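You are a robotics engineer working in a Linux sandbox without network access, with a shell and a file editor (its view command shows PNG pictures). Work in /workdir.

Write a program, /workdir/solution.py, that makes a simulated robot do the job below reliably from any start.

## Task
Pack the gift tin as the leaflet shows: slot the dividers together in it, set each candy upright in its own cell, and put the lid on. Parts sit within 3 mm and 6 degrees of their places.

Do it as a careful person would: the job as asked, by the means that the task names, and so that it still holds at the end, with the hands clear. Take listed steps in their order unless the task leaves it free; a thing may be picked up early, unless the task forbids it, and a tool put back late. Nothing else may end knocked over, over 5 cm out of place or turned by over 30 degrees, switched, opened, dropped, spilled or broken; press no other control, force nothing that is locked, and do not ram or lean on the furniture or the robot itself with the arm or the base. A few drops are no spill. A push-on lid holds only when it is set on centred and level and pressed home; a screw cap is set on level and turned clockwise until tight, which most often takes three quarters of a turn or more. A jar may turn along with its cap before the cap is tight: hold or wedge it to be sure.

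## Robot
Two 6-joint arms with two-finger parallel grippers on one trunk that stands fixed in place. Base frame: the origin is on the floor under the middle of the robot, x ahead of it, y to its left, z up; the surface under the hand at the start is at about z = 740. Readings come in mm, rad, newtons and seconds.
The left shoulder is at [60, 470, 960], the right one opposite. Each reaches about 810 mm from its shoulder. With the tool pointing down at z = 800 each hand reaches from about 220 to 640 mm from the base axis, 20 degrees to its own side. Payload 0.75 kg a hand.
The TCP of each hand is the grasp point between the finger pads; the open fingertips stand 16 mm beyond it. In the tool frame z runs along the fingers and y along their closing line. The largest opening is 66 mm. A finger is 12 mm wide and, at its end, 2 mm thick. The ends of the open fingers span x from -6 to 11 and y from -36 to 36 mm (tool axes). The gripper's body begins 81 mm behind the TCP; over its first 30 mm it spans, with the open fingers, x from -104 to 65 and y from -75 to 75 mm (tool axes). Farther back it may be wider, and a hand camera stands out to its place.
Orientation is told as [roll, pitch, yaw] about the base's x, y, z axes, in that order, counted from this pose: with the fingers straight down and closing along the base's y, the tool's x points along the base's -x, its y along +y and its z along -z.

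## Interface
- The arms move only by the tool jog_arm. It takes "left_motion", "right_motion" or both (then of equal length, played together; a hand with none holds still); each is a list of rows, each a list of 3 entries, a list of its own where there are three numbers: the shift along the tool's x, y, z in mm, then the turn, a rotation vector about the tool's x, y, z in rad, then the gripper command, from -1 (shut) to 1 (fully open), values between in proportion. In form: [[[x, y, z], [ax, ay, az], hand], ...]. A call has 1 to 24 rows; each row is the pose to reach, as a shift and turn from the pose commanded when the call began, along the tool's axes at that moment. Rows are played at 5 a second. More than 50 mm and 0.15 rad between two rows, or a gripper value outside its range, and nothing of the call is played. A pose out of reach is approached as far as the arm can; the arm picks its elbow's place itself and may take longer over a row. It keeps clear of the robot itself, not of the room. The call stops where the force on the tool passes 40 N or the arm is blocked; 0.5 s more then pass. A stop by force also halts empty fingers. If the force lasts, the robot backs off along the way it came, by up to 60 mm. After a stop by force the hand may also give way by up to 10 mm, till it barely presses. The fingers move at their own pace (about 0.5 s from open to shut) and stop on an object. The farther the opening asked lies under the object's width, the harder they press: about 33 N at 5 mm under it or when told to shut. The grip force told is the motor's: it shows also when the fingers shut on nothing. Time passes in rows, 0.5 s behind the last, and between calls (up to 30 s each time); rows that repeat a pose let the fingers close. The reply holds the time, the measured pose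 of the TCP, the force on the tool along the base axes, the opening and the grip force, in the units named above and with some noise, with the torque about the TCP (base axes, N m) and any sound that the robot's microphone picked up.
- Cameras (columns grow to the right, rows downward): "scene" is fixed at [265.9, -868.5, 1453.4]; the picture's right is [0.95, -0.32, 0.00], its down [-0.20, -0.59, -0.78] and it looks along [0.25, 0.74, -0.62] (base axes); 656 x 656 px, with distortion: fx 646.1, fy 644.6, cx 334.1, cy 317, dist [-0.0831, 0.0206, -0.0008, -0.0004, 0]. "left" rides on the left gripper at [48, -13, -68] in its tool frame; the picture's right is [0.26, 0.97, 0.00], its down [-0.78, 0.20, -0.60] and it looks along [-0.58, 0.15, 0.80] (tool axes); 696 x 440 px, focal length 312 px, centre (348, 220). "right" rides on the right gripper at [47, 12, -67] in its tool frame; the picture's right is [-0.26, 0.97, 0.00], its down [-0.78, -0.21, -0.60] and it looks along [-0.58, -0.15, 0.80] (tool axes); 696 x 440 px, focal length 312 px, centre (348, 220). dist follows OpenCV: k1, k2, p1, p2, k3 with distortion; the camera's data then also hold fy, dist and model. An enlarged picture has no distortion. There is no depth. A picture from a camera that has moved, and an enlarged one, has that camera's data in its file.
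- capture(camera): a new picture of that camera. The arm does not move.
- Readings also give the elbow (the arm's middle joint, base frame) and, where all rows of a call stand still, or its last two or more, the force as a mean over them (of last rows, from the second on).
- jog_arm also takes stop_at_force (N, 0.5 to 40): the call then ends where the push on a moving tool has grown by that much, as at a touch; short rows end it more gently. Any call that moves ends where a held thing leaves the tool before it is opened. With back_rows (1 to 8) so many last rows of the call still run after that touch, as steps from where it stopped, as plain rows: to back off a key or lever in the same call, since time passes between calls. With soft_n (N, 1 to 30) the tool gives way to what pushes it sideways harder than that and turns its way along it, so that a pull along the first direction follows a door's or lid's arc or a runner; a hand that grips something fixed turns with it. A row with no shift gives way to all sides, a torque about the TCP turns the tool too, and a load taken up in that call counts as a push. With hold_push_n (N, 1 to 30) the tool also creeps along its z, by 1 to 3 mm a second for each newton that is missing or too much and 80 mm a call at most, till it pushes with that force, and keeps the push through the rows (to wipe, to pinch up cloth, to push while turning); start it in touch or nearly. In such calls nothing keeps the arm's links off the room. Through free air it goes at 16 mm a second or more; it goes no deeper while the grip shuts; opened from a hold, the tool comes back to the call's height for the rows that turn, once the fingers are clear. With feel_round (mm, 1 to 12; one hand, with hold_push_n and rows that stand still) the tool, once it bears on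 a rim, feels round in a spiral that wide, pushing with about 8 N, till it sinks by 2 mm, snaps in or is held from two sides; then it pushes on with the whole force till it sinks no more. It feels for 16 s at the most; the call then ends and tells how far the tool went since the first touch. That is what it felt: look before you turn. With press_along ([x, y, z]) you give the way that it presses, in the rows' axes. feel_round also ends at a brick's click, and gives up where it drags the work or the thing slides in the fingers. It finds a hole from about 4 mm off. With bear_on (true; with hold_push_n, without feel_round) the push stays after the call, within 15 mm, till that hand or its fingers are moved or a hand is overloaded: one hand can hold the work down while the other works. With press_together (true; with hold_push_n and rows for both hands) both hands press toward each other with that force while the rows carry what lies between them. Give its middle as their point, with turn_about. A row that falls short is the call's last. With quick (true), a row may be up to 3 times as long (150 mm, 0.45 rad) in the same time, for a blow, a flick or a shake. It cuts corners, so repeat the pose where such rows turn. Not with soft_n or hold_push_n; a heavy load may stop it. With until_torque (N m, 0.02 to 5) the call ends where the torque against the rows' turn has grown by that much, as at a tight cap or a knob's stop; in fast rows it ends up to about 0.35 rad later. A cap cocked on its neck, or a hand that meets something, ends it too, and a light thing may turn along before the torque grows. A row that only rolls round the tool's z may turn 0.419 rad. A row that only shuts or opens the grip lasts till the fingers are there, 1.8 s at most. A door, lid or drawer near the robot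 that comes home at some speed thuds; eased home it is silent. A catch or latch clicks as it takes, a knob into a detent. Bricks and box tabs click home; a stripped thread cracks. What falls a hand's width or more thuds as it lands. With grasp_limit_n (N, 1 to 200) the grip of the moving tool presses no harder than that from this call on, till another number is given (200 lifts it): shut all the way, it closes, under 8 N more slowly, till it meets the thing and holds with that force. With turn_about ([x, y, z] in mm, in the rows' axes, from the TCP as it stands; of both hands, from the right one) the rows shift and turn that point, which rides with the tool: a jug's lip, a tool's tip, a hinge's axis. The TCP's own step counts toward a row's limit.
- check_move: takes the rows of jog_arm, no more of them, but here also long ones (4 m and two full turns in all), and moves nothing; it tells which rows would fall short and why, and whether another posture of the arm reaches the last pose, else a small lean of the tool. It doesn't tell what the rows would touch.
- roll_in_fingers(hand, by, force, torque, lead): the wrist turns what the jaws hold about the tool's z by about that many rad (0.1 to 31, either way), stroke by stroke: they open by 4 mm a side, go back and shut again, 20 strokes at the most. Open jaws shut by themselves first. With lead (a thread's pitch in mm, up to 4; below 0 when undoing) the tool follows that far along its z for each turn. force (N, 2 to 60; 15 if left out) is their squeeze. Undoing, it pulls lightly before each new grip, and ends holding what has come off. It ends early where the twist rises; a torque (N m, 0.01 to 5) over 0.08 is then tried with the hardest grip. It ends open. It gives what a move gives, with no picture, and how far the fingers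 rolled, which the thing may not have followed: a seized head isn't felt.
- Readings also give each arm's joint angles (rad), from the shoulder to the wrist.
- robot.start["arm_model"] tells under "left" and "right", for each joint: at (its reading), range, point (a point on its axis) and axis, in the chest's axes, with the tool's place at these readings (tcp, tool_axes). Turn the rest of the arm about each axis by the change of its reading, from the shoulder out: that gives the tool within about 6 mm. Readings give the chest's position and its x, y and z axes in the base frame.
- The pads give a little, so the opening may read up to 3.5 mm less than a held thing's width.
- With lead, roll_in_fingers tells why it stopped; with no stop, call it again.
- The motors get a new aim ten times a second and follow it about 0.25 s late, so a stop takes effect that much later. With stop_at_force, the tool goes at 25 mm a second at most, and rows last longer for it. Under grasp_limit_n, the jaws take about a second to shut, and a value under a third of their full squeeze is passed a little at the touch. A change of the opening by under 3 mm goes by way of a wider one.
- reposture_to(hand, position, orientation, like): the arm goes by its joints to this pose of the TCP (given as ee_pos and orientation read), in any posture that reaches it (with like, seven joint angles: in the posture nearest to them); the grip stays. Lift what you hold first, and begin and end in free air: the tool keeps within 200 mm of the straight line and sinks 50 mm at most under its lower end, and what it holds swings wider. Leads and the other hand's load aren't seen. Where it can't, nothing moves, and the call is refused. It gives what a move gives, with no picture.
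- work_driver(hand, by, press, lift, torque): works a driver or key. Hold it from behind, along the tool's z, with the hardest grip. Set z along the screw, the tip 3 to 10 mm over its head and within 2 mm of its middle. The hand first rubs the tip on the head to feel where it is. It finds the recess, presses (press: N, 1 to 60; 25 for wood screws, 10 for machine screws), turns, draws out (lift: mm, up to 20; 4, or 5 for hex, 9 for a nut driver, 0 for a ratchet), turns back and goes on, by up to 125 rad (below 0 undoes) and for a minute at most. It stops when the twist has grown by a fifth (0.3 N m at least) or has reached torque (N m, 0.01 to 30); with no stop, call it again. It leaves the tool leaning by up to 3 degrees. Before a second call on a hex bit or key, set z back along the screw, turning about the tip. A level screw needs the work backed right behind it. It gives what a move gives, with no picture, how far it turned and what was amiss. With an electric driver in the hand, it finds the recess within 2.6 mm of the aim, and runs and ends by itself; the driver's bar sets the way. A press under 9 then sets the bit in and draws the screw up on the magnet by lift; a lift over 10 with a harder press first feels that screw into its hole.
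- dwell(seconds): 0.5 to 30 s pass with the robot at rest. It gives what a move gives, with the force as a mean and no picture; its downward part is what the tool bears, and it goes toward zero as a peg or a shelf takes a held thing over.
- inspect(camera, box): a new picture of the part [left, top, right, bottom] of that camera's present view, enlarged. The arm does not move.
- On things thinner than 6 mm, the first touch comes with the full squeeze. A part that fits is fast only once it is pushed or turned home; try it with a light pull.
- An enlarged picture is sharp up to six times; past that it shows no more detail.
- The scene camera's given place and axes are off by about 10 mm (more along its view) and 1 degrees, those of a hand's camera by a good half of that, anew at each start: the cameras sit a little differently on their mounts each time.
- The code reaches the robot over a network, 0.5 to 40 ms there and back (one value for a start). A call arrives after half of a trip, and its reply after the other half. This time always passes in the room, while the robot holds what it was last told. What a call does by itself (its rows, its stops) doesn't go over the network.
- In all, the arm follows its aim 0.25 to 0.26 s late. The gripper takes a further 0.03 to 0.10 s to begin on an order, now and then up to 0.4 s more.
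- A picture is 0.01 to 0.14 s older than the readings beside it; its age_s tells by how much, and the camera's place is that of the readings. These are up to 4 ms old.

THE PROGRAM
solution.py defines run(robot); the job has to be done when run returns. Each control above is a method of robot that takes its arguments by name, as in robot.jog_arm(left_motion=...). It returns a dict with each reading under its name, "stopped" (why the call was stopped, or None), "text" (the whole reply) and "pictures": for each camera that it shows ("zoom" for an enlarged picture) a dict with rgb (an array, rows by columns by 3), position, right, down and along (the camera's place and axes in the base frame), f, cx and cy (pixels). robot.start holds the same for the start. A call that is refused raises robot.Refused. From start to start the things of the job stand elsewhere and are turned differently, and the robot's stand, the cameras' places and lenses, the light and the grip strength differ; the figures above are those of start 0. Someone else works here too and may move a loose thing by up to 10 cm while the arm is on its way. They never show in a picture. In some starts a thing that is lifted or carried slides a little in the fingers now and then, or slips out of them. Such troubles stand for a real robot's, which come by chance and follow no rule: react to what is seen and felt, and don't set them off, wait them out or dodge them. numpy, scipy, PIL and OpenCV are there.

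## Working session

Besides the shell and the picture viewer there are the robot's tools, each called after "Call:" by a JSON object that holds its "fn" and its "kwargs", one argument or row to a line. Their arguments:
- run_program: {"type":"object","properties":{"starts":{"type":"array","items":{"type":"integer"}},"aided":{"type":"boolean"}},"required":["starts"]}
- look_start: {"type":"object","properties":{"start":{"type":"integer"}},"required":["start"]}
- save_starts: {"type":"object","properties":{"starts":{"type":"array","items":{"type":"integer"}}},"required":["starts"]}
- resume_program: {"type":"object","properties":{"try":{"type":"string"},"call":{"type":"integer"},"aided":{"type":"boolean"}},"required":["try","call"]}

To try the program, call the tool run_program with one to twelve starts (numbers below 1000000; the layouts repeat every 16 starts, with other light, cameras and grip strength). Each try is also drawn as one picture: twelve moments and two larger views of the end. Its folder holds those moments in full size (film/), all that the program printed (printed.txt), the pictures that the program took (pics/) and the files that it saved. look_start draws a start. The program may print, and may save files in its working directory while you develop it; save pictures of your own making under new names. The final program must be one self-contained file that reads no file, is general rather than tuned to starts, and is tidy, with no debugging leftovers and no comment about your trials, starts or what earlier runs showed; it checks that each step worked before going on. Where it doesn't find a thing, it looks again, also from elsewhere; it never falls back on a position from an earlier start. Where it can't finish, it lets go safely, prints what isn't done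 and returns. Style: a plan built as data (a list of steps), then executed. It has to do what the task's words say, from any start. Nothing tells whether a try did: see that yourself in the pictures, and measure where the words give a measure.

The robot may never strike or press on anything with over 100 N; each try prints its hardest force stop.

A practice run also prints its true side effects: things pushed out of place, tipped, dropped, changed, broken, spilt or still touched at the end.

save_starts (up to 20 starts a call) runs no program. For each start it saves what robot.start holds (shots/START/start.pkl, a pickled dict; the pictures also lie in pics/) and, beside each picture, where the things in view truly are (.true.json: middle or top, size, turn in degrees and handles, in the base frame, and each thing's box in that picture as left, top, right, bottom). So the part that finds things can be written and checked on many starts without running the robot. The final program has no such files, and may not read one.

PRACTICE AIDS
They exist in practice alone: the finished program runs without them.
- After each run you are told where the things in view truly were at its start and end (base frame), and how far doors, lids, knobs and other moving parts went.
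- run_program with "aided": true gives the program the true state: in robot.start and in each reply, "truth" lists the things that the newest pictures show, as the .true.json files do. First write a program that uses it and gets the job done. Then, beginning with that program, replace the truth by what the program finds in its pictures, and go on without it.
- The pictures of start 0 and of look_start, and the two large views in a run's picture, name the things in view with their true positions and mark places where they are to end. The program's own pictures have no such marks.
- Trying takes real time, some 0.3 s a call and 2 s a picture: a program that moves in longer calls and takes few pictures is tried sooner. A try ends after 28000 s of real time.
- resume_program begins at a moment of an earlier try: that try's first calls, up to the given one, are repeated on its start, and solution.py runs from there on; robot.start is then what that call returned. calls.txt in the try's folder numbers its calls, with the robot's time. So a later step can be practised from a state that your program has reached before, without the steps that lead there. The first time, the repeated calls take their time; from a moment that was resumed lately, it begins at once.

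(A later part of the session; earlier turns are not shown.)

```bash
cd /workdir && cat src/p5*.py src/p6_*.py src/p6z*.py
```

```text
# ------------------------------------------------------------------------------- calibration

def whitener(information, floor):
    """Matrix that turns the error of a measured pose into standard deviations."""
    covariance = inv(information + np.diag([1e-6] * 3 + [1e-2] * 3)) + np.diag(np.square(floor))
    return np.linalg.cholesky(inv(covariance)).T


def finger_misfit(arm, camera, weigh, x):
    return weigh @ twist(camera @ inv(arm.camera_mount(x)))


def tin_misfit(arm, q, tin, weigh, x):
    error = inv(arm.camera_at(q, x[:-3]) @ tin) @ flat(x[-3], x[-2], TABLE, x[-1])
    return weigh @ twist(error if error[0, 0] > 0 else HALF_TURN @ error)


class Calibration:
    """Least-squares fit of both arms' errors to their pictures of the tin and their fingers."""

    def __init__(self, arms):
        self.arms = arms
        self.places = []        # x, y and yaw of every place at which the tin was seen
        self.sightings = []     # (arm, place or None, function that gives the misfit)
        self.covariance = np.diag(np.tile(CALIBRATION_SPREAD, len(arms)) ** 2)

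    def columns(self, arm):
        size = len(CALIBRATION_SPREAD)
        return np.arange(size) + size * self.arms.index(arm)

    def add_fingers(self, arm, view, seen):
        weigh = whitener(seen.information, spread_of(0.2, 0.2, 0.1, 0.1))
        self.sightings.append((arm, None, functools.partial(finger_misfit, arm, inv(seen.pose) @ view.pose, weigh)))
        self.solve()

    def add_tin(self, arm, view, seen):
        """Learn from a picture of the tin, at its last place or at a new one; returns that place."""
        weigh = whitener(seen.information, spread_of(0.3, 0.3, 0.1, 0.1))
        misfit = functools.partial(tin_misfit, arm, view.joints, inv(view.pose) @ seen.pose, weigh)
        if not self.places or self.surprise(arm, misfit) > 7:
            self.places.append(np.array([*seen.pose[:2, 3], yaw_of(seen.pose)]))
        self.sightings.append((arm, len(self.places) - 1, misfit))
        self.solve()
        x, y, yaw = self.places[-1]
        return flat(x, y, TABLE, yaw)

    def surprise(self, arm, misfit):
        """By how many standard deviations a sighting misses the last place of the tin."""
        used = np.r_[self.columns(arm), -3, -2, -1]
        error, J = slopes(misfit, np.r_[arm.calibration, self.places[-1]], [1e-5] * len(used))
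        return math.sqrt(error @ inv(np.eye(6) + J @ self.covariance[np.ix_(used, used)] @ J.T) @ error)

    def solve(self, rounds=3):
        known = len(self.arms) * len(CALIBRATION_SPREAD)
        x = np.concatenate([arm.calibration for arm in self.arms] + self.places)
        spread = np.r_[np.tile(CALIBRATION_SPREAD, len(self.arms)), [300, 300, 1] * len(self.places)]
        for _ in range(rounds):
            normal, pull = np.diag(spread ** -2.0), x / spread ** 2 * (np.arange(len(x)) < known)
            for arm, place, misfit in self.sightings:
                used = self.columns(arm)
                if place is not None:
                    used = np.r_[used, known + 3 * place + np.arange(3)]
                error, J = slopes(misfit, x[used], spread[used] * 1e-4)
                weight = 1 / math.sqrt(1 + error @ error / 12)
                normal[np.ix_(used, used)] += weight * J.T @ J
                pull[used] += weight * J.T @ error
            x = x - np.linalg.solve(normal, pull)
        for arm in self.arms:
            arm.calibration = x[self.columns(arm)]
        self.places, self.covariance = list(x[known:].reshape(-1, 3)), inv(normal)

    def doubt(self, arm, T, tin):
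        """How much a picture of the tin from this tool pose would teach."""
        q, used = arm.joints(T), self.columns(arm)
        seen = inv(tin) @ arm.camera_at(q)
        _, J = slopes(lambda x: twist(seen @ inv(arm.camera_at(q, x)) @ tin),
                      arm.calibration, CALIBRATION_SPREAD * 1e-4)
        J = J / spread_of(0.4, 0.6, 0.2, 0.15)[:, None]
        return np.linalg.slogdet(np.eye(6) + J @ self.covariance[np.ix_(used, used)] @ J.T)[1]


# --------------------------------------------------------------------- clearances and grips

# The upright prisms that make up each thing: half length, half width, corner radius, top, wall.
SOLID = 999.0
SHAPES = {
    'tin': [(*TIN, 0, TIN_HEIGHT, TIN_WALL), (*TIN, 0, TIN_FLOOR, SOLID)],
    'lid': [(*LID, 0, LID_HEIGHT, SOLID), (*[KNOB_RADIUS] * 3, KNOB_TOP, SOLID)],
    'rack': [(*RACK, 0, RACK_HEIGHT, SOLID)],
    'tray': [(TRAY, TRAY, 0, TRAY_HEIGHT, 6), (TRAY, TRAY, 0, TRAY_FLOOR, SOLID)],
    'leaflet': [(50, 260, 0, 310, SOLID)],
    **{kind: [(length / 2, 1, 0, DIVIDER_HEIGHT, SOLID)] for kind, length in DIVIDER_LENGTH.items()},
    **{kind: [(*[CANDY_RADIUS] * 3, CUP_HEIGHT, SOLID), (14, 14, 14, CANDY_HEIGHT, SOLID)]
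       for kind in CANDIES},
}


@dataclass(frozen=True)
class Handling:
    """How a kind of part is held."""
    sites: tuple        # points to pinch, each with the heading of the hand in degrees
    depth: float        # how far the fingertips reach past that point
    leans: tuple
    width: float        # of the part between the pads
    approach: float     # opening on the way down to it
    release: float      # opening to let it go
    squeeze: float      # N
    hover: float        # how far over the grip the fingers are clear of it


def all_round(height):
    return tuple(((0, 0, height), heading) for heading in range(0, 360, 10))


WALL_SITES = tuple(((x * (TIN[0] - 1.5), y * (TIN[1] - 1.5), TIN_HEIGHT - 10), 90 * abs(x) + turn)
                   for x, y in ((1, 0), (-1, 0), (0, 1), (0, -1)) for turn in (0, 180))
EDGE_SITES = tuple(((0, 0, DIVIDER_HEIGHT - 4), heading) for heading in (0, 180))
HANDLING = {
    'tin': Handling(WALL_SITES, 12, range(-20, 31, 10), TIN_WALL, 30, 24, 200, 36),
    'lid': Handling(all_round(KNOB_TOP - 7), 9, range(0, 36, 5), 25, 46, 42, 200, 30),
    **{kind: Handling(EDGE_SITES, 5, range(-20, 26, 5), 2, 16, 12, 200, 24) for kind in DIVIDER_LENGTH},
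    **{kind: Handling(all_round(17.5), 4.5, (*range(-20, 41, 10), 45, 50, 55), 32, 48, 37, 20, 30) for kind in CANDIES},
}


def bars(inner, outer, height):
    """The corners of the four sides of a rectangular frame."""
    return [np.vstack([edge(offset[axis], z, outer[1 - axis], 0)[:2] for z in (0, height) for offset in (inner, outer)])
            for axis, _, edge in walls()]


@dataclass(eq=False)
class Part:
    kind: str
    pose: np.ndarray
    place: np.ndarray = None    # where it belongs in the tin's frame, once it is there

    @property
    def packed(self):
        return self.place is not None

    def hull(self):
        """Points on the edges of the part, in its own frame."""
        rings = []
        for half_x, half_y, radius, top, _ in SHAPES[self.kind]:
            outline = radius * unit(ring(1, 1)[::15]) if radius else ring(half_x, half_y)[::5]
            outline = np.vstack([outline, -outline])
            rings += [np.column_stack([outline, np.full(len(outline), z)]) for z in (0, top)]
        return np.vstack(rings)

    def surroundings(self):
        """Points round a candy, for an enlarged picture to take in."""
        return apply(self.pose, self.hull() * (1.7, 1.7, 1))

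    def opaque(self):
        """The convex pieces of the part that hide what lies behind them."""
        if self.kind == 'tin':
            return bars(np.subtract(TIN, TIN_WALL), TIN, TIN_HEIGHT)
        if self.kind == 'lid':
            knob = corners(*[(-KNOB_RADIUS, KNOB_RADIUS)] * 2, (LID_HEIGHT, KNOB_TOP))
            return bars(LID_WINDOW, LID, LID_HEIGHT) + [knob]
        return [self.hull()]

    def margin(self, points, prism=0):
        """Horizontal distance of points from the part's outline, below zero inside it."""
        half_x, half_y, radius, *_ = SHAPES[self.kind][prism]
        local = abs((points - self.pose[:3, 3]) @ self.pose[:3, :2]) + radius
        return outside(local[..., 0] - half_x, local[..., 1] - half_y) - radius

    def distance(self, points):
        heights, distances = (points - self.pose[:3, 3]) @ self.pose[:3, 2], []
        for prism, (*_, top, wall) in enumerate(SHAPES[self.kind]):
            side = self.margin(points, prism)
            distances.append(outside(np.maximum(side, -side - wall), heights - top))
        return np.min(distances, 0)

    def grips(self):
        """Tool poses, in the part's frame, at which it can be held."""
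        handling = HANDLING[self.kind]
        return [frame(site, pointing_down(heading * DEG, lean * DEG)) @ frame((0, 0, handling.depth - TIP))
                for site, heading in handling.sites for lean in handling.leans]


def holds(arm, part):
    """Whether the shut fingers stand as far apart as this part keeps them."""
    return arm.width > 0.45 and abs(arm.width - HANDLING[part.kind].width) < 5


def centred(grip, kind):
    """The grip as it is once the pads have drawn the part into their middle."""
    part = inv(grip)
    if kind in DIVIDER_LENGTH:
        normal = part[:3, 1] * np.sign(part[1, 1])
        part[:3, :3] = rotv(np.cross(normal, (0, 1, 0))) @ part[:3, :3]
    if kind != 'tin':
        part[1, 3] -= apply(part, HANDLING[kind].sites[0][0])[1]
    return inv(part)


def upright(T, grip):
    """The tool pose, turned about the wrist till the held part is level."""
    axes = (levelled(T @ inv(grip)) @ grip)[:3, :3]
    return frame(T[:3, 3] + HAND * (axes[:, 2] - T[:3, 2]), axes)


def clearance(points, parts):
    """Least distance of a set of points from the table, the beam and the parts, up to 30 mm."""
    points = points[points[:, 2] < TABLE + 300]
    low, high = points.min(0, initial=1e4), points.max(0, initial=-1e4)
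    least = min(30, low[2] - TABLE, outside(*(points[:, ::2] - BEAM).T).min(initial=30))
    for part in parts:
        size = math.hypot(*SHAPES[part.kind][0][:2]) + 30
        if (low[:2] - size < part.pose[:2, 3]).all() and (part.pose[:2, 3] < high[:2] + size).all():
            least = min(least, part.distance(points).min())
    return least


def standing(pose, parts):
    """The pose at the height of what a candy there stands on."""
    for part in parts:
        floor = {'tray': TRAY_FLOOR, 'tin': TIN_FLOOR}.get(part.kind)
        if floor and part.margin(pose[:3, 3]) < 0:
            return levelled(pose, TABLE + floor)
    return levelled(pose, TABLE)


def find_candies(views, others):
    """The upright candies besides the other parts, each measured in the nearest view that shows it well."""
    views = [view.without(p for p in others if p.packed or p.kind in ('tin', 'lid', 'leaflet')) for view in views]
    spots = [(norm(view.pose[:3, 3] - (x, y, TABLE)), flat(x, y, TABLE), view)
             for view in views for x, y in red_spots(view, CANDY_AREA)]
    found = []
    for distance, spot, view in sorted(spots, key=lambda entry: entry[0]):
        if distance < 480 and all(apart(spot, part.pose) > 31 for part in found):
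            kind, seen = identify(view, standing(spot, others), 6)
            if seen.matched > 28 and clearance(raised(seen.pose, 25)[None, :3, 3], others) > 12:
                found.append(Part(kind, levelled(seen.pose)))
    return found


def find_rack(views, rack, dividers):
    """Correct the poses of the rack and of the dividers that are left in it."""
    slots = [(part.kind, inv(rack.pose) @ part.pose) for part in dividers]
    pattern = [layer for kind, slot in slots for layer in divider_pattern(kind, slot[1, 3])]
    area, turn = (WORK_AREA, 180) if len(slots) == len(RACK_SLOTS) else (around(rack.pose, 110), 30)
    poses = [rack.pose, search(views, pattern, area, yaw_of(rack.pose) + np.arange(-turn, turn, 3) * DEG, 3)[0]]
    options = [(pose, [fit_divider(views, pose @ slot, kind, 6, 2) for kind, slot in slots]) for pose in poses]
    rack.pose, fits = max(options, key=lambda option: sum(seen.matched for seen in option[1]))
    for part, (_, slot), seen in zip(dividers, slots, fits):
        LOG('   rack', part.kind, seen.matched, seen.share)
        part.pose = levelled(seen.pose, slot[2, 3] + TABLE) if seen.share > 0.4 else rack.pose @ slot


# ---------------------------------------------------------------------------------- planning

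STEEP = 15      # degrees; a hand that leans farther forward sees too little to set a candy well


@dataclass
class Transfer:
    score: float
    arm: Arm
    part: Part
    grip: np.ndarray
    goal: np.ndarray
    place: np.ndarray = None    # the goal in the tin's frame, for parts that are packed
    origin: Part = None         # the part as it was before it was picked up


def ease(arm, T, opening, others, least_room):
    """How well a hand can work at a pose, by its room and its reach; -inf where it can't."""
    slack = min(arm.slack(T), arm.slack(raised(T, 60)))
    room = clearance(apply(T, hand_points(opening)), others) if slack > 0.035 else -math.inf
    if room < least_room:
        return -math.inf
    return min(room, 4) + 12 * min(slack, 0.3) + 4 * min(arm.joints(T)[2], 1.1) - 6 * T[2, 2]


def approach_opening(part):
    handling = HANDLING[part.kind]
    return handling.release + 2 if part.packed else handling.approach


def turned(kind, goal):
    """All poses that come to the same for this kind of part."""
    return [goal @ flat(0, 0, 0, yaw * DEG) for yaw in range(0, 360, 30 if kind == 'truffle' else 180)]


def plan_transfer(arms, part, goals, parts, most_lean=60):
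    """The easiest way to take a part to one of the goals in a single grip, or None."""
    others, handling = [other for other in parts if other is not part], HANDLING[part.kind]
    grips, chosen = [grip for grip in part.grips() if -grip[2, 0] < math.sin(most_lean * DEG)], None
    for arm, grip in itertools.product(arms, grips):
        picking = ease(arm, part.pose @ grip, approach_opening(part), others, -1.5 if part.packed else 1)
        picking += 12 * min(0, grip[2, 0]) * (part.kind in CANDIES)     # leaning forward spoils the view
        for goal in goals if picking > -math.inf else ():
            score = picking + 1.5 * ease(arm, goal @ grip, handling.release, others, -0.2)
            if score > (chosen.score if chosen else -math.inf):
                chosen = Transfer(score, arm, part, grip, goal)
    return chosen


def strain(arm, pose, easy):
    """By how much a place lies beyond an arm's easy reach."""
    return max(0, apart(arm.base, pose) - easy)


def free_spots(candy, parts, picker, placer):
    """Free places for a candy among the other things, the handiest for the two arms first."""
    others = [other for other in parts if other is not candy]
    loose = np.float32([part.pose[:2, 3] for part in parts if part.kind != 'leaflet'])
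    covered, spots = cv2.convexHull(loose), []
    for x, y in itertools.product(range(290, 620, 20), range(-420, 300, 20)):
        spot = standing(flat(x, y, TABLE), others)
        room = min(abs(part.margin(spot[:3, 3])) if part.kind == 'tray' else part.margin(spot[:3, 3])
                   for part in others)
        if room > 40 and cv2.pointPolygonTest(covered, (x, y), True) > -10:
            cost = strain(picker, spot, 560) + strain(placer, spot, 500) + 0.1 * apart(spot, candy.pose)
            spots.append((cost - min(room, 60), spot))
    return [spot for _, spot in sorted(spots, key=lambda entry: entry[0])]


def plan_restaging(arms, candy, goals, parts, reserved=()):
    """A transfer of a candy to a free place from which a steep grip takes it on to one of the goals."""
    routes = [free_spots(candy, [*parts, *reserved], picker, placer) for picker in arms[::-1] for placer in arms[::-1]]
    others = [other for other in parts if other is not candy]
    for rank, spots in itertools.product(range(0, 12, 3), routes):
        if rank < len(spots):
            yaws = [spots[rank] @ flat(0, 0, 0, yaw * DEG) for yaw in range(0, 360, 60)]
            first = plan_transfer(arms, candy, yaws, parts)
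            if first and (not goals or plan_transfer(arms, Part(candy.kind, first.goal), goals, others, STEEP)):
                return first
    return None


def plan_packing(arms, candidates, goals, parts):
    """The next transfer towards one of the goals; a candy goes by way of a free place for a steep grip."""
    def direct(most_lean):
        options = (plan_transfer(arms, part, goals, parts, most_lean) for part in candidates)
        return max(filter(None, options), key=lambda option: option.score, default=None)

    if candidates[0].kind not in CANDIES or candidates[0].packed:
        return direct(60)
    detours = (plan_restaging(arms, candy, goals, parts) for candy in candidates)
    return direct(STEEP) or next(filter(None, detours), None) or direct(60)


def in_the_way(station, parts):
    """The loose candies that stand where the tin is to go."""
    return [part for part in parts if part.kind in CANDIES and not part.packed
            and Part('tin', station).margin(part.pose[:3, 3]) < CANDY_RADIUS + 14]


def stations(tin, arms, parts):
    """Places at which both arms can work in the tin, the handiest first."""
    fixed, hull = [p for p in parts if p is not tin and p.kind not in CANDIES], tin.hull()
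    rated = [(sum(strain(arm, tin.pose, 560) for arm in arms) - 25, tin.pose)]
    for x, y, turn in itertools.product(range(340, 481, 10), range(-90, 91, 10), range(-30, 31, 10)):
        pose = flat(x, y, TABLE, yaw_of(tin.pose) + turn * DEG)
        points = apply(pose, hull)
        if points[:, 0].min() > WORK_AREA[0][0] + 20 and min(p.margin(points).min() for p in fixed) > 14:
            cost = sum(strain(arm, pose, 560) for arm in arms) + 8 * len(in_the_way(pose, parts))
            rated.append((cost + 0.03 * apart(pose, tin.pose) + 0.15 * abs(turn), pose))
    return [pose for _, pose in sorted(rated, key=lambda entry: entry[0])]
```

```bash
cd /workdir && cat src/p7*.py
```

```text
# ------------------------------------------------------------------------------ moving and seeing

# Rings of places from which an arm pictures the table: radius, bearings and height of the tool.
SCAN = ((250, (-15, 15, 45), 290), (400, (60, 40, 20, 0), 250), (520, (-8, 4, 16, 28, 40, 52), 190))


class Workcell:
    """Both arms and what they know of the things on the table."""

    def __init__(self, robot):
        self.robot = robot
        self.left, self.right = self.arms = [Arm(robot, side) for side in ('left', 'right')]
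        self.calibration = Calibration(self.arms)
        self.tin, self.rack = Part('tin', flat(0, 0, TABLE)), Part('rack', flat(0, 0, TABLE))
        self.parts = [self.tin, self.rack] + [Part(kind, flat(0, y, TABLE + RACK_FLOOR)) for kind, y in RACK_SLOTS]
        self.surveyed = False
        self.held = None        # the transfer under way, with its grip as last measured

    def other(self, arm):
        return self.right if arm is self.left else self.left

    def nearest_arms(self, pose):
        return sorted(self.arms, key=lambda arm: apart(arm.base, pose))

    def loose(self, *kinds):
        return [part for part in self.parts if part.kind in kinds and not part.packed]

    def contents(self):
        return [part for part in self.parts if part.packed]

    def carried_by(self, arm):
        return self.held.part if self.held and self.held.arm is arm else None

    def burden(self, arm):
        """Points on the part that an arm carries, in the tool frame."""
        return apply(inv(self.held.grip), self.held.part.hull()) if self.carried_by(arm) else np.zeros((0, 3))

    def stance(self, arm, bearing, radius, height):
        """Tool pose at a radius from the shoulder; bearings count towards the other arm."""
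        yaw = bearing * DEG * (1 if arm is self.right else -1)
        position = arm.base[:3, 3] + spin(2, yaw) @ (radius, 0, TABLE + height - arm.base[2, 3])
        return frame(position, pointing_down(yaw))

    def park(self, arm):
        home = self.stance(arm, -8, 280, 230)
        if apart(arm.tool, home) > 40:
            self.travel(arm, home)

    def travel(self, arm, goal):
        """Go up, over whatever is in between and down to a pose; a held part stays level."""
        load, points = self.carried_by(arm), np.vstack([hand_points(arm.opening), self.burden(arm)])
        start, end = arm.q, arm.joints(goal)
        count = math.ceil(max(norm(gap(goal, arm.tool)[:3]) / 15, abs(end - start).max() / 0.06, 1))
        poses = [arm.tool_at(start + (end - start) * k / count) for k in range(count + 1)]
        if load:
            poses = [upright(T, self.held.grip) for T in poses]
        others = [part for part in self.parts if part is not load and self.surveyed]
        floor = TABLE + (70 if not others or load and load.kind in DIVIDER_LENGTH else 50)
        for T in poses:
            body = apply(T, points)
            low = body[:, 2].min()
            while floor < TABLE + 200 and clearance(body + (0, 0, max(0, floor - low)), others) < 12:
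                floor = max(floor, low) + 3
        poses = [raised(T, max(0, floor - apply(T, points)[:, 2].min())) for T in poses]
        arm.through([poses[0], *poses[::2], poses[-1], poses[-1], goal])

    def viewpoints(self, arm, target, distances):
        """Tool poses from which the camera has a point in clear view."""
        poses, hand = [], hand_points(FULL_OPENING)
        for turn, lean, sway, distance in itertools.product(
                range(-150, 151, 30), (-25, -10, 10, 25), (-20, 0, 20), distances):
            axes = pointing_down(arm.bearing(target) + turn * DEG, lean * DEG, sway * DEG)
            T = frame(target - axes @ apply(arm.camera_mount(), np.array([0, -0.16, 1]) * distance), axes)
            body = apply(T, hand)
            if arm.slack(T) > 0.1 and body[:, 2].min() > TABLE + 70 and body[:, 0].max() < 690:
                poses.append(T)
        return poses

    def go_for_view(self, arm, poses, costs):
        if not poses:
            raise Trouble(f'the {arm.side} camera cannot get a good view')
        self.park(self.other(arm))
        self.travel(arm, poses[np.argmin(costs)])

    def overview(self, arm, near, points):
        """Take a picture of all these points from a pose that is much like the given one."""
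        heading, leans = -unit(near[:3, 0] * (1, 1, 0)), [0] if self.carried_by(arm) else range(-40, 21, 5)
        poses = [frame(near[:3, 3] - back * heading + (0, 0, up), near[:3, :3] @ spin(1, -lean * DEG))
                 for back in range(-60, 181, 15) for up in range(80, 181, 20) for lean in leans]
        poses = [T for T in poses if arm.slack(T) > 0.05 and clearance(apply(T, self.burden(arm)), []) > 20]
        framed, clear = arm.sees(poses, points)
        detours = np.array([norm(arm.joints(T) - arm.joints(near)) for T in poses])
        self.go_for_view(arm, poses, detours - 8 * framed - 2 * np.minimum(clear, 0.6))
        return arm.look()

    def top_view(self, arm, points, distances):
        """Take an enlarged picture of these points, from as straight above them as may be."""
        arm.opening, target = FULL_OPENING, points.mean(0)
        poses = self.viewpoints(arm, target, distances)
        sights = np.array([(T @ arm.camera_mount())[:3, 3] - target for T in poses]).reshape(-1, 3)
        detours = np.array([norm(arm.joints(T) - arm.q) for T in poses])
        self.go_for_view(arm, poses, 0.3 * detours + norm(sights[:, :2], axis=1) / 40 + sights[:, 2] / 200
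                         - 15 * arm.sees(poses, points)[1])
        return arm.look(target + 1.12 * (points - target))

    # the survey

    def measure_fingers(self, arm):
        for opening in (28.0, FULL_OPENING):
            arm.set_opening(opening)
            view = arm.look()
            seen = fit_fingers(view, arm.tool, arm.width)
            if seen.share > 0.7:
                self.calibration.add_fingers(arm, view, seen)

    def scan(self, offset=0):
        """Pictures of the whole table, each with the arm that took it; offset varies their places."""
        shots = []
        for arm in self.arms:
            self.park(self.other(arm))
            for radius, bearings, height in SCAN:
                for bearing in bearings:
                    self.travel(arm, self.stance(arm, bearing + offset, radius, height - 6 * abs(offset)))
                    shots.append((arm, arm.look()))
        return shots

    def move_tin(self, pose):
        """Note a new pose of the tin; what is packed goes along."""
        pose = pose if (inv(self.tin.pose) @ pose)[0, 0] > 0 else pose @ HALF_TURN
        for part in self.contents():
            part.pose = pose @ inv(self.tin.pose) @ part.pose
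        self.tin.pose = pose

    def find_tin(self, view):
        """The tin in a picture that shows all of it, wherever it may have gone."""
        yaws = yaw_of(self.tin.pose) + np.arange(-44, 45, 4) * DEG
        guesses = [self.tin.pose, search([view], TIN_PATTERN, around(self.tin.pose, 130), yaws, 4)[0]]
        if not self.calibration.places:
            guesses.append(guesses[1] @ flat(0, 0, 0, 90 * DEG))
        return best(fit([view], guess, tin_outline, spread_of(15, 15, 4, 4), (24, 16, 10, 6, 4, 2, 1.5))
                    for guess in guesses)

    def calibrate(self, arm, count):
        """Learn an arm's errors from the views of the tin that teach the most."""
        arm.opening = FULL_OPENING
        for _ in range(count):
            poses = self.viewpoints(arm, raised(self.tin.pose, 20)[:3, 3], (230, 310, 390))
            if not poses:
                return
            self.go_for_view(arm, poses, [-self.calibration.doubt(arm, T, self.tin.pose) for T in poses])
            view = arm.look()
            seen = self.find_tin(view)
            LOG('   calib', arm.side, seen.matched, seen.share)
            if seen.share > 0.72 and seen.matched > 100:
                self.move_tin(self.calibration.add_tin(arm, view, seen))

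    def find_parts(self, shots):
        """Rebuild the list of loose things from pictures of the whole table."""
        for arm, view in shots:
            view.pose = arm.camera_at(view.joints)
        views = [view for _, view in shots]
        beside_tin = [view.without([self.tin], whole=True) for view in views]
        dividers = self.loose(*DIVIDER_LENGTH)
        if dividers:
            find_rack(beside_tin, self.rack, dividers)
        self.parts = [self.tin, self.rack, *dividers, *self.contents()]
        for kind, pattern in SEARCHES.items():
            if all(part.kind != kind for part in self.parts):
                self.parts.append(Part(kind, search(beside_tin, *pattern)[0] @ FOOTING.get(kind, np.eye(4))))
        self.parts += find_candies(views, self.parts)
        self.surveyed = True

    def miscounted(self):
        return any(sum(part.kind == kind for part in self.parts) != count for kind, count in CANDIES.items())

    def confirm(self, candy):
        """Look closely at a loose candy: correct its sort and pose, or strike it off."""
        for arm in self.nearest_arms(candy.pose):
            if self.viewpoints(arm, candy.pose[:3, 3], (200, 260)):
                view = self.top_view(arm, candy.surroundings(), (200, 260))
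                kind, seen = identify(view, candy.pose, 12)
                LOG('   confirm', candy.kind, candy.pose[:2, 3], kind, seen.share)
                candy.kind, candy.pose = kind, levelled(seen.pose)
                if seen.share < 0.6:
                    self.parts.remove(candy)
                return

    def take_stock(self, shots):
        """Find the loose things; while the candies don't add up, look closer and from elsewhere."""
        for offset in (6, -4, None):
            self.find_parts(shots)
            for candy in self.loose(*CANDIES) if self.miscounted() else ():
                self.confirm(candy)
            STOCK(self)
            if not self.miscounted() or offset is None:
                return
            shots = shots + self.scan(offset)

    def survey(self):
        for arm in self.arms:
            arm.anchor()
            self.measure_fingers(arm)
        shots = self.scan()
        found = [search([view], TIN_PATTERN, WORK_AREA, np.arange(0, 180, 6) * DEG, 6) for _, view in shots]
        self.tin.pose = max(found, key=lambda entry: entry[1])[0]
        for arm in self.nearest_arms(self.tin.pose):
            self.calibrate(arm, 6)
            for view in (view for taker, view in shots if taker is arm):
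                view.pose = arm.camera_at(view.joints)
                seen = fit([view], self.tin.pose, tin_outline, spread_of(8, 8, 2, 2), (12, 8, 4, 2, 1.5))
                if seen.share > 0.8 and seen.matched > 100:
                    self.move_tin(self.calibration.add_tin(arm, view, seen))
        if not self.calibration.places:
            raise TinMissing('the tin is not in sight')
        self.take_stock(shots)

    # close looks

    def sight_tin(self, view, doubt):
        """Correct the tin's pose from a picture, given how far off it may be; tells whether it is seen."""
        if self.held:
            self.held.part.pose = self.held.arm.tool @ inv(self.held.grip)
            view = view.without([self.held.part])
        outline = functools.partial(tin_outline, inside=view.without(self.contents()))
        seen = fit([view], levelled(self.tin.pose, TABLE), outline, doubt * spread_of(4, 2, 0.8, 1.5),
                   (8 * doubt, 5 * doubt, 4, 3, 2, 1.5))
        FIT('tin', seen, levelled(self.tin.pose, TABLE))
        if seen.share > 0.6 and seen.matched > 20:
            self.move_tin(seen.pose)
        return seen.share > 0.6

    def behold_tin(self, arm, near):
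        """Correct the tin's pose from a picture of all of it, taken in a posture like this one."""
        if not self.sight_tin(self.overview(arm, near, apply(self.tin.pose, self.tin.hull() * (0.9, 0.9, 1))), 2):
            raise TinMissing('the tin is not where it was')

    def sight(self, part, view):
        """Correct the pose of a part from a close picture; tells whether it is seen."""
        if part is self.tin:
            return self.sight_tin(view, 1.5)
        if part.kind in CANDIES and part.packed:
            seen = fit_candy([view], part.pose, part.kind, 12, 30)
        elif part.kind in CANDIES:
            seen = fit_candy([view], standing(part.pose, self.parts), part.kind, 21, 45)
        elif part.kind in DIVIDER_LENGTH and part.packed:
            seen = fit_divider([view], self.tin.pose @ part.place, part.kind, 8, 0.3)
        elif part.kind in DIVIDER_LENGTH:
            seen = fit_loose_divider(view, part.pose, part.kind)
        elif part.packed:
            seen = fit([view], part.pose, lid_outline, spread_of(3, 4, 3, 2), (10, 6, 4, 2, 1))
        else:
            seen = fit_lid(view, part.pose, 20)
        FIT(part.kind, seen, part.pose)
        if seen.share < 0.55 or seen.matched < 25:
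            return False
        part.pose = seen.pose if part.packed else levelled(seen.pose)
        return True

    def sight_held(self):
        """Correct the grip from a picture of the part in the hand."""
        arm, part = self.held.arm, self.held.part
        part.pose = arm.tool @ inv(self.held.grip)
        if part.kind in CANDIES:
            view = arm.look(apply(part.pose, part.hull() * 1.3)).unmasked()
            seen = fit_candy([view], part.pose, part.kind, 6, 15)
        else:
            view = arm.look()
            slips = [raised(arm.tool @ frame(rotation=spin(1, swing * DEG)) @ inv(self.held.grip), -drop)
                     for drop in (0, 4, 8) for swing in (0, -7, 7)]
            seen = best(fit([view], guess, lid_outline, spread_of(2, 3, 3, 3), (12, 8, 5, 3, 2, 1)) for guess in slips)
        FIT('held', seen, part.pose)
        if seen.share > 0.5:
            part.pose = seen.pose
            self.held.grip = inv(part.pose) @ arm.tool

    def audit(self, arm, parts):
        """Measure packed parts against the tin, from above; those that no view shows are struck off."""
        for taker, distances in ((arm, (270, 320)), (self.other(arm), (270, 320)), (arm, (220,))):
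            view = self.top_view(taker, apply(self.tin.pose, TIN_TOP), distances)
            if not self.sight_tin(view, 2):
                raise TinMissing('the tin is not where it was')
            parts = [part for part in parts
                     if not self.sight(part, taker.look(part.surroundings()) if part.kind in CANDIES else view)]
            if not parts:
                return
        self.parts = [part for part in self.parts if part not in parts]
        raise Trouble(f'the {parts[0].kind} is not in its place in the tin')

    def offset(self, part, place):
        """Shift and turn of a part from a place in the tin, in the axes of that place."""
        T = inv(self.tin.pose @ place) @ part.pose
        return twist(T if T[0, 0] > 0 else T @ HALF_TURN)

    def sits(self, part, strict):
        """Whether a packed part is at its place; if strict, with a margin for errors of measuring."""
        offset = self.offset(part, part.place)
        LOG('   sits', part.kind, offset * (1, 1, 1, 57, 57, 57))
        if part.kind == 'lid':
            return offset[2] < 4.5 and norm(offset[3:5]) < 2.2 * DEG
        shift, turn = (2.2, 4) if strict and part.kind in CANDIES else (2.9, 5.5)
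        turn = {'long divider': 1.5, 'short divider': 3, 'truffle': 360}.get(part.kind, turn)
        return norm(offset[:2]) < shift and abs(offset[5]) < turn * DEG
```

```bash
cd /workdir && cat src/p8*.py; cat dbg.py; cat ds.py; cat sub.py; cat tmp/exp_drop.py
```

```text
# ----------------------------------------------------------------------------------- the job

# Where successive attempts aim, in mm from the measured place.
SIDESTEPS = ((0, 0), (0, 0), (0, 1.5), (0, -1.5), (4, 0), (-4, 0), (0, 3), (0, -3))
LID_SIDESTEPS = ((0, 0), (0, 0), (2, 0), (-2, 0), (0, 2), (0, -2), (2, 2), (-2, -2), (2, -2), (-2, 2))


class Packer(Workcell):

    def locate(self, transfer):
        """Measure a part for its grip, and stand over it with open fingers."""
        arm, part, before = transfer.arm, transfer.part, transfer.part.pose
        large = part.kind not in CANDIES
        self.park(self.other(arm))
        if large:
            arm.opening = FULL_OPENING
            seen = self.sight(part, self.overview(arm, before @ transfer.grip, apply(before, part.hull() * (1.1, 1, 1))))
        arm.opening = approach_opening(part)
        if not large or seen:
            self.travel(arm, raised(part.pose @ transfer.grip, HANDLING[part.kind].hover))
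        if not (seen if large else self.sight(part, arm.look())):
            raise Trouble(f'the {part.kind} is not where it was')
        if part.packed and part.kind in CANDIES:
            measured = part.pose
            self.move_tin(frame(measured[:3, 3] - before[:3, 3]) @ self.tin.pose)
            part.pose = measured

    def pick(self, transfer):
        arm, part, handling = transfer.arm, transfer.part, HANDLING[transfer.part.kind]
        self.locate(transfer)
        grip = part.pose @ transfer.grip
        arm.poise(grip, handling.hover, 0.7 * DEG)
        if not arm.glide(grip) and arm.tool[2, 3] > grip[2, 3] + 3:
            raise Trouble(f'the fingers met something on the way to the {part.kind}')
        before = arm.tool
        arm.set_opening(0, grasp_limit_n=handling.squeeze)
        LOG('   gripped', part.kind, arm.width, twist(inv(grip) @ before) * (1, 1, 1, 57, 57, 57), twist(inv(before) @ arm.tool)[:3])
        if not holds(arm, part):
            raise Trouble(f'the {part.kind} is not in the fingers')
        transfer.origin, transfer.grip = copy.copy(part), centred(inv(part.pose) @ arm.tool, part.kind)
        part.place, self.held = None, transfer
        arm.rise(45 if self.tin.margin(part.pose[:3, 3]) < 0 and part is not self.tin else 25)

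    def release(self):
        held, self.held = self.held, None
        held.part.pose, held.part.place = levelled(held.arm.tool @ inv(held.grip), held.goal[2, 3]), held.place
        LOG('   put', held.part.kind, twist(inv(held.goal) @ held.arm.tool @ inv(held.grip)) * (1, 1, 1, 57, 57, 57), held.arm.load)
        if held.arm.load > 1.5 and (held.part.kind not in CANDIES or held.place is None):
            held.arm.shift((0, 0, min(held.arm.load, 20)))
        held.arm.set_opening(HANDLING[held.part.kind].release)
        held.arm.rise(50)

    def destination(self):
        """The tool pose that brings the held part to its goal."""
        if self.held.place is not None:
            self.held.goal = self.tin.pose @ self.held.place
        return self.held.goal @ self.held.grip

    def set_down(self, attempt=0):
        """Stand the held part on the table or the tray."""
        arm, final = self.held.arm, self.destination()
        self.travel(arm, raised(final, 24))
        arm.poise(final, 24, 0.7 * DEG)
        arm.glide(raised(final, -3), 2.5)
        if arm.tool[2, 3] > final[2, 3] + 6:
            raise Trouble(f'the {self.held.part.kind} met something on the way down')

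    def set_in_cell(self, attempt):
        """Lower a candy into its cell; one that is only being put right needs no new sight of the tin."""
        arm, rise, afresh = self.held.arm, TIN_HEIGHT + 10, attempt > 0 or not self.held.origin.packed
        if afresh:
            self.behold_tin(arm, self.destination())
        self.travel(arm, raised(self.destination(), rise))
        if self.held.grip[2, 0] > -0.1:
            self.sight_held()
        if afresh:
            before = self.tin.pose
            self.sight_tin(arm.look(), 0.5)
            LOG('   hover', twist(inv(before @ self.held.place) @ self.tin.pose @ self.held.place) * (1, 1, 1, 57, 57, 57))
        final = self.destination()
        arm.poise(final, rise, 0.7 * DEG)
        arm.glide(raised(final, 2.5), 2.5)
        if arm.tool[2, 3] > final[2, 3] + 6:
            raise Trouble(f'the {self.held.part.kind} met something on the way down')
        arm.trim(final, 0.5, onward=False)

    def astray(self, goal):
        """How far the ends of the held divider lie to the side of a goal."""
        offset = twist(inv(goal) @ self.held.arm.tool @ inv(self.held.grip))
        return abs(offset[1]) + abs(offset[5]) * (TIN[0] if self.held.part.kind == 'long divider' else CELL[1] / 2)

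    def lower_askew(self, final, height, force):
        """Take the held divider down past the rim, turned so that its ends clear the walls.

        Returns the roll, in degrees, that turns it square again.
        """
        arm, rise = self.held.arm, TIN_HEIGHT + 26
        self.travel(arm, raised(final, rise))
        arm.poise(final, rise, 0.4 * DEG)
        arm.glide(raised(final, TIN_HEIGHT + 13))
        ENDS(self, 'rim')
        error, roll = gap(final, arm.tool)[5] / DEG, -math.copysign(22, arm.q[5])
        arm.shift((0, 0, 0), (roll, roll))
        arm.glide(raised(final, height), force)
        return -roll - error

    def level_divider(self):
        """Press the held divider on what is under it, so that it lies level in the fingers again."""
        arm, final = self.held.arm, self.destination()
        ground = 0 if self.held.part.kind == 'long divider' else DIVIDER_HEIGHT
        self.lower_askew(final, ground - 8, 5)
        ENDS(self, 'levelled')
        arm.rise(50)

    def slot_in(self, attempt):
        """Lower a divider askew past the rim, then square into its slots; each attempt aims anew."""
        arm = self.held.arm
        if attempt % 2:
            self.level_divider()
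        self.behold_tin(arm, self.destination())
        self.destination()
        aim = self.held.goal @ frame((*SIDESTEPS[attempt % len(SIDESTEPS)], 0))
        final = aim @ self.held.grip
        arm.shift((0, 0, 0), [self.lower_askew(final, TIN_HEIGHT - 7, 3)] * 2)
        ENDS(self, 'inside')
        arm.glide(raised(final, 22))
        ENDS(self, 'gate')
        along = (inv(aim) @ arm.tool @ inv(self.held.grip))[0, 3]
        arm.trim(aim @ frame((along, 0, 0)) @ self.held.grip)
        ENDS(self, 'trimmed')
        if self.astray(aim) > 2.2:
            raise Trouble('the divider is off its slots')
        if not arm.glide(raised(final, 11), 2.2, 2):
            ENDS(self, 'caught')
            arm.shift((0, 0, 0), 1.5 * np.array([1, 1, -1, -1, 0, 0]))
            ENDS(self, 'wiggled')
        arm.glide(raised(final, -3), 5)
        ENDS(self, 'touch')
        if arm.tool[2, 3] > final[2, 3] + 5.5:
            raise Trouble('the divider does not go in')
        arm.glide(raised(final, -5), 7)
        ENDS(self, 'home')
        self.sight_tin(arm.look(), 1)
        self.destination()
        ENDS(self, 'seen')
        if self.astray(self.held.goal) > 3.5:
            raise Trouble('the divider went past its slots')

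    def press_on(self, attempt):
        """Set the lid on the tin, which is seen through its window, and press it home."""
        arm, rise = self.held.arm, 36
        self.sight_held()
        self.behold_tin(arm, self.destination())
        self.travel(arm, raised(self.destination(), rise))
        self.sight_held()
        before = self.tin.pose
        self.sight_tin(arm.look(), 0.5)
        LOG('   hover', twist(inv(before) @ self.tin.pose) * (1, 1, 1, 57, 57, 57))
        final = frame((*LID_SIDESTEPS[attempt % len(LID_SIDESTEPS)], 0)) @ self.destination()
        arm.poise(final, rise, 0.4 * DEG)
        arm.glide(raised(final, 16))
        arm.trim(final)
        LIDLOG(self, 'trimmed')
        arm.glide(raised(final, -4), 5, 3)
        LIDLOG(self, 'touch')
        if arm.tool[2, 3] > final[2, 3] + 2:
            arm.shift((0, 0, 0), 2 * np.array([1, 1, -1, -1, 0, 0]))
            arm.glide(raised(final, -4), 7, 2)
            LIDLOG(self, 'wiggled')
        self.sight_held()
        LIDLOG(self, 'seen')
        offset = self.offset(self.held.part, self.held.place)
        if offset[2] > 4 or norm(offset[3:5]) > 2.5 * DEG:
            raise Trouble('the lid rests on the rim')
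        arm.glide(raised(final, -20), 15)
        LIDLOG(self, 'pressed')

    def carry_out(self, transfer):
        if transfer is None:
            raise Trouble('no grip reaches both places')
        kind = transfer.part.kind
        LOG('transfer', transfer.arm.side, kind, transfer.part.pose[:2, 3], '->', transfer.goal[:2, 3], 'lean', round(-math.degrees(math.asin(transfer.grip[2, 0]))), transfer.arm.joints(transfer.goal @ transfer.grip))
        self.pick(transfer)
        lower = (self.set_down if transfer.place is None else self.set_in_cell if kind in CANDIES
                 else self.press_on if kind == 'lid' else self.slot_in)
        for attempt in range(12):
            try:
                lower(attempt)
                return self.release()
            except Trouble as trouble:
                LOG('TROUBLE', trouble)
                if not self.held or not holds(transfer.arm, transfer.part):
                    raise
                transfer.arm.rise(50)
                if isinstance(trouble, TinMissing):
                    self.calibrate(self.other(transfer.arm), 2)
        raise Trouble(f'the {kind} cannot be set down')

    def bring_tin(self):
        """Take the tin to where both arms reach into it."""
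        station = stations(self.tin, self.arms, self.parts)[0]
        if station is self.tin.pose:
            return
        for candy in in_the_way(station, self.parts):
            self.carry_out(plan_restaging(self.arms, candy, [], self.parts, [Part('tin', station)]))
        self.carry_out(plan_transfer(self.arms, self.tin, [station], self.parts))
        for arm in self.arms:
            self.calibrate(arm, 5)

    def check(self, transfer):
        """Measure a part that has just been packed."""
        arm, part = transfer.arm, transfer.part
        if part.kind != 'lid':
            self.audit(arm, [part])
        elif not self.sight(part, self.overview(arm, part.pose @ transfer.grip, apply(part.pose, part.hull()))):
            self.parts.remove(part)
            raise Trouble('the lid is not on the tin')
        HOOK('packed', self, transfer)

    def fill(self, kind, place):
        """See to it that a part of this kind sits at a place in the tin."""
        for attempt in range(8):
            there = [part for part in self.contents() if part.kind == kind and apart(part.place, place) < 1]
            if there and self.sits(there[0], strict=attempt < 4):
                return
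            if not there + self.loose(kind):
                raise Trouble(f'no {kind} is in sight')
            goals = turned(kind, self.tin.pose @ place)
            transfer = plan_packing(self.arms, there or self.loose(kind), goals, self.parts)
            if transfer and apart(transfer.goal, goals[0]) < 1:
                transfer.place = inv(self.tin.pose) @ transfer.goal
            self.carry_out(transfer)
            if transfer.part.packed:
                self.check(transfer)
        raise Trouble(f'the {kind} does not stay at its place')

    def pack(self, kind, column, row):
        self.fill(kind, flat(column * CELL[0], row * CELL[1], TIN_FLOOR, 90 * DEG * (kind == 'short divider')))

    def review(self):
        """Measure all the candies in the tin once more."""
        self.audit(self.right, [part for part in self.contents() if part.kind in CANDIES])

    def close(self):
        self.fill('lid', frame((0, 0, LID_SEAT)))

    def clear_hands(self):
        """Stand whatever is held back where it came from, and lift both hands away, open."""
        held = self.held
        if held and holds(held.arm, held.part):
            held.goal, held.place = held.origin.pose, None
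            self.travel(held.arm, raised(self.destination(), 50))
            held.arm.poise(self.destination(), 50, 0.7 * DEG)
            held.arm.glide(raised(self.destination(), -3))
            self.release()
        self.held = None
        for arm in self.arms:
            if arm.opening == 0:
                arm.set_opening(arm.width + 6)
            if arm.tool[2, 3] < TABLE + 100:
                arm.rise(50)
        for arm in self.arms:
            self.park(arm)
            arm.set_opening(FULL_OPENING)

    def recover(self):
        """Let go, and look at the whole table afresh."""
        self.clear_hands()
        if self.surveyed:
            for arm in self.arms:
                arm.anchor()
            self.calibrate(self.nearest_arms(self.tin.pose)[0], 2)
            self.take_stock(self.scan())


DIVIDER_STEPS = [('pack', 'long divider', 0, 0.5), ('pack', 'long divider', 0, -0.5),
                 ('pack', 'short divider', 0.5, 0), ('pack', 'short divider', -0.5, 0)]
CANDY_STEPS = [('pack', 'praline', -1, 1), ('pack', 'praline', -1, 0),
               ('pack', 'praline', 1, 0), ('pack', 'praline', 1, -1),
               ('pack', 'chocolate', 1, 1), ('pack', 'chocolate', -1, -1),
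               ('pack', 'divinity', 0, 1), ('pack', 'divinity', 0, -1),
               ('pack', 'truffle', 0, 0)]

# The candies' steps come twice: the second round puts right any that a neighbour has disturbed.
PLAN = [('survey',), ('bring_tin',), *DIVIDER_STEPS, *CANDY_STEPS,
        ('review',), *CANDY_STEPS, ('close',), ('clear_hands',)]


def run(robot):
    packer = Packer(robot)
    for action, *arguments in PLAN:
        getattr(packer, action)(*arguments)
# ---- development harness: records all replies so that a try can be replayed offline
import pickle as _pickle, time as _time, traceback as _tb
np.set_printoptions(precision=2,suppress=True,linewidth=170)
class _Rec:
    def __init__(s,robot):
        s.r=robot; s.start=robot.start; s.Refused=robot.Refused; s.log=[('start',{},s.strip(robot.start))]; s.truth=robot.start.get('truth'); s.n=0
    def strip(s,r):
        r=dict(r)
        if 'pictures' in r: r['pictures']={k:{a:b for a,b in p.items() if a!='rgb'} for k,p in r['pictures'].items()}
        return r
    def __getattr__(s,name):
        def call(**k):
            r=getattr(s.r,name)(**k); s.n+=1; s.log.append((name,k,s.strip(r)))
            if r.get('truth'): s.truth=r['truth']
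            return r
        return call
_run=run
def run(robot):
    global REC
    REC=_Rec(robot); t=_time.process_time()
    try: _run(REC)
    except Exception: print(_tb.format_exc()[-420:])
    finally:
        if type(robot).__name__!='Fake': _pickle.dump(REC.log,open('log.pkl','wb'))
        print('calls',REC.n,'pics',sum(n in('capture','inspect') for n,_,_ in REC.log),'cpu',round(_time.process_time()-t))
import sys; sys.path.insert(0,'/workdir')
from fits import *
import pickle,glob
np.set_printoptions(precision=2,suppress=True,linewidth=170)
S=load('/workdir/clean.py'); K=np.array([1,1,1,57.3,57.3,57.3])
def V(d):
    v=S.View.__new__(S.View); v.__dict__.update(d); return v
def data(pat='0*'):
    for f in sorted(glob.glob('/workdir/data/'+pat+'.pkl')):
        o,s=pickle.load(open(f,'rb')); yield os.path.basename(f)[:-4],o,s
def crop(im,v,p,r=30,size=174):
    c=v.pixels(p[None])[0]; h=r*v.f/v.depth(p[None])[0]; M=np.array([[size/2/h,0,size/2-c[0]*size/2/h],[0,size/2/h,size/2-c[1]*size/2/h]])
    return cv2.warpAffine(im,M,(size,size),flags=cv2.INTER_CUBIC)
def label(im,t):
    im=np.ascontiguousarray(im); cv2.putText(im,t,(2,12),0,0.42,(255,255,0),1,cv2.LINE_AA); return im
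def sub(f,a,b):
    f='/workdir/src/'+f; s=open(f).read(); assert s.count(a)>=1,(f,a); open(f,'w').write(s.replace(a,b))
def cut(f,a,b,new):
    f='/workdir/src/'+f; s=open(f).read(); i=s.index(a); j=s.index(b,i) if b else len(s); open(f,'w').write(s[:i]+new+s[j:])
def pk(v):
    s=dict(v.__dict__); s['rgb']=np.array(v.rgb,np.uint8); return s
def run(robot):
    P=Packer(robot); P.survey(); rng=np.random.default_rng(int(abs(P.tin.pose[0,3]*100))); close=[]; T={}
    NAME={'praline':'praline','chocolate':'chocolate','divinity':'divinity','truffle':'truffle'}
    try:
        for candy in list(P.loose(*CANDIES)):
            try:
                t=None
                for _ in range(60):
                    spot=standing(flat(rng.uniform(300,620),rng.uniform(-400,250),TABLE),P.parts)
                    if min(p.margin(spot[:3,3]) for p in P.parts if p is not candy and p.kind!='tray')>45:
                        t=plan_transfer(P.arms,candy,[spot@flat(0,0,0,y) for y in range(6)],P.parts,25)
                        if t: break
                if not t: continue
                P.pick(t); arm=t.arm; top=raised(t.goal@t.grip,rng.uniform(55,75)); P.travel(arm,top)
                opts=[frame(top[:3,3],rotv(spin(2,a)[:,0]*rng.uniform(35,55)*DEG)@top[:3,:3]) for a in rng.uniform(0,6.28,12)]
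                opts=[o for o in opts if arm.slack(o)>0.05 and clearance(apply(o,hand_points(66.)),P.parts[:0]+[p for p in P.parts if p is not candy])>15]
                if opts: arm.through(opts[:1])
                arm.set_opening(66.); P.held=None; arm.rise(50); arm.look()
                c=[x for x in REC.truth if candy.kind in x['name']]
                x=min(c,key=lambda x:norm(np.array(x['centre'][:2])-top[:2,3])); candy.pose=standing(flat(*x['centre'][:2],TABLE),P.parts)
                LOG('dropped',candy.kind,x['centre'],x.get('tilt'),'from',top[:2,3])
                aim=Part(candy.kind,frame((*rng.uniform(-6,6,2),0))@candy.pose); a=P.nearest_arms(candy.pose)[0]
                v=P.top_view(a,aim.surroundings(),(200,260)); close.append(dict(kind=candy.kind,view=pk(v),truth=REC.truth,guess=aim.pose,parts=[(p.kind,p.pose,p.place) for p in P.parts if p is not candy]))
            except Trouble as e:
                LOG('TROUBLE',e); P.clear_hands()
        n=len(REC.log); shots=P.scan()
        for _,_,r in REC.log[n:]:
            for t in r.get('truth') or []: T[(t['name'],tuple(np.round(t['centre'])))]=t
        _pk.dump(dict(close=close,views=[pk(v) for _,v in shots],truth=list(T.values()),parts=[(p.kind,p.pose,p.place) for p in P.parts]),open('drop.pkl','wb'))
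    finally:
        open('notes.txt','w').write('\n'.join(_LOGS)+'\n')
```

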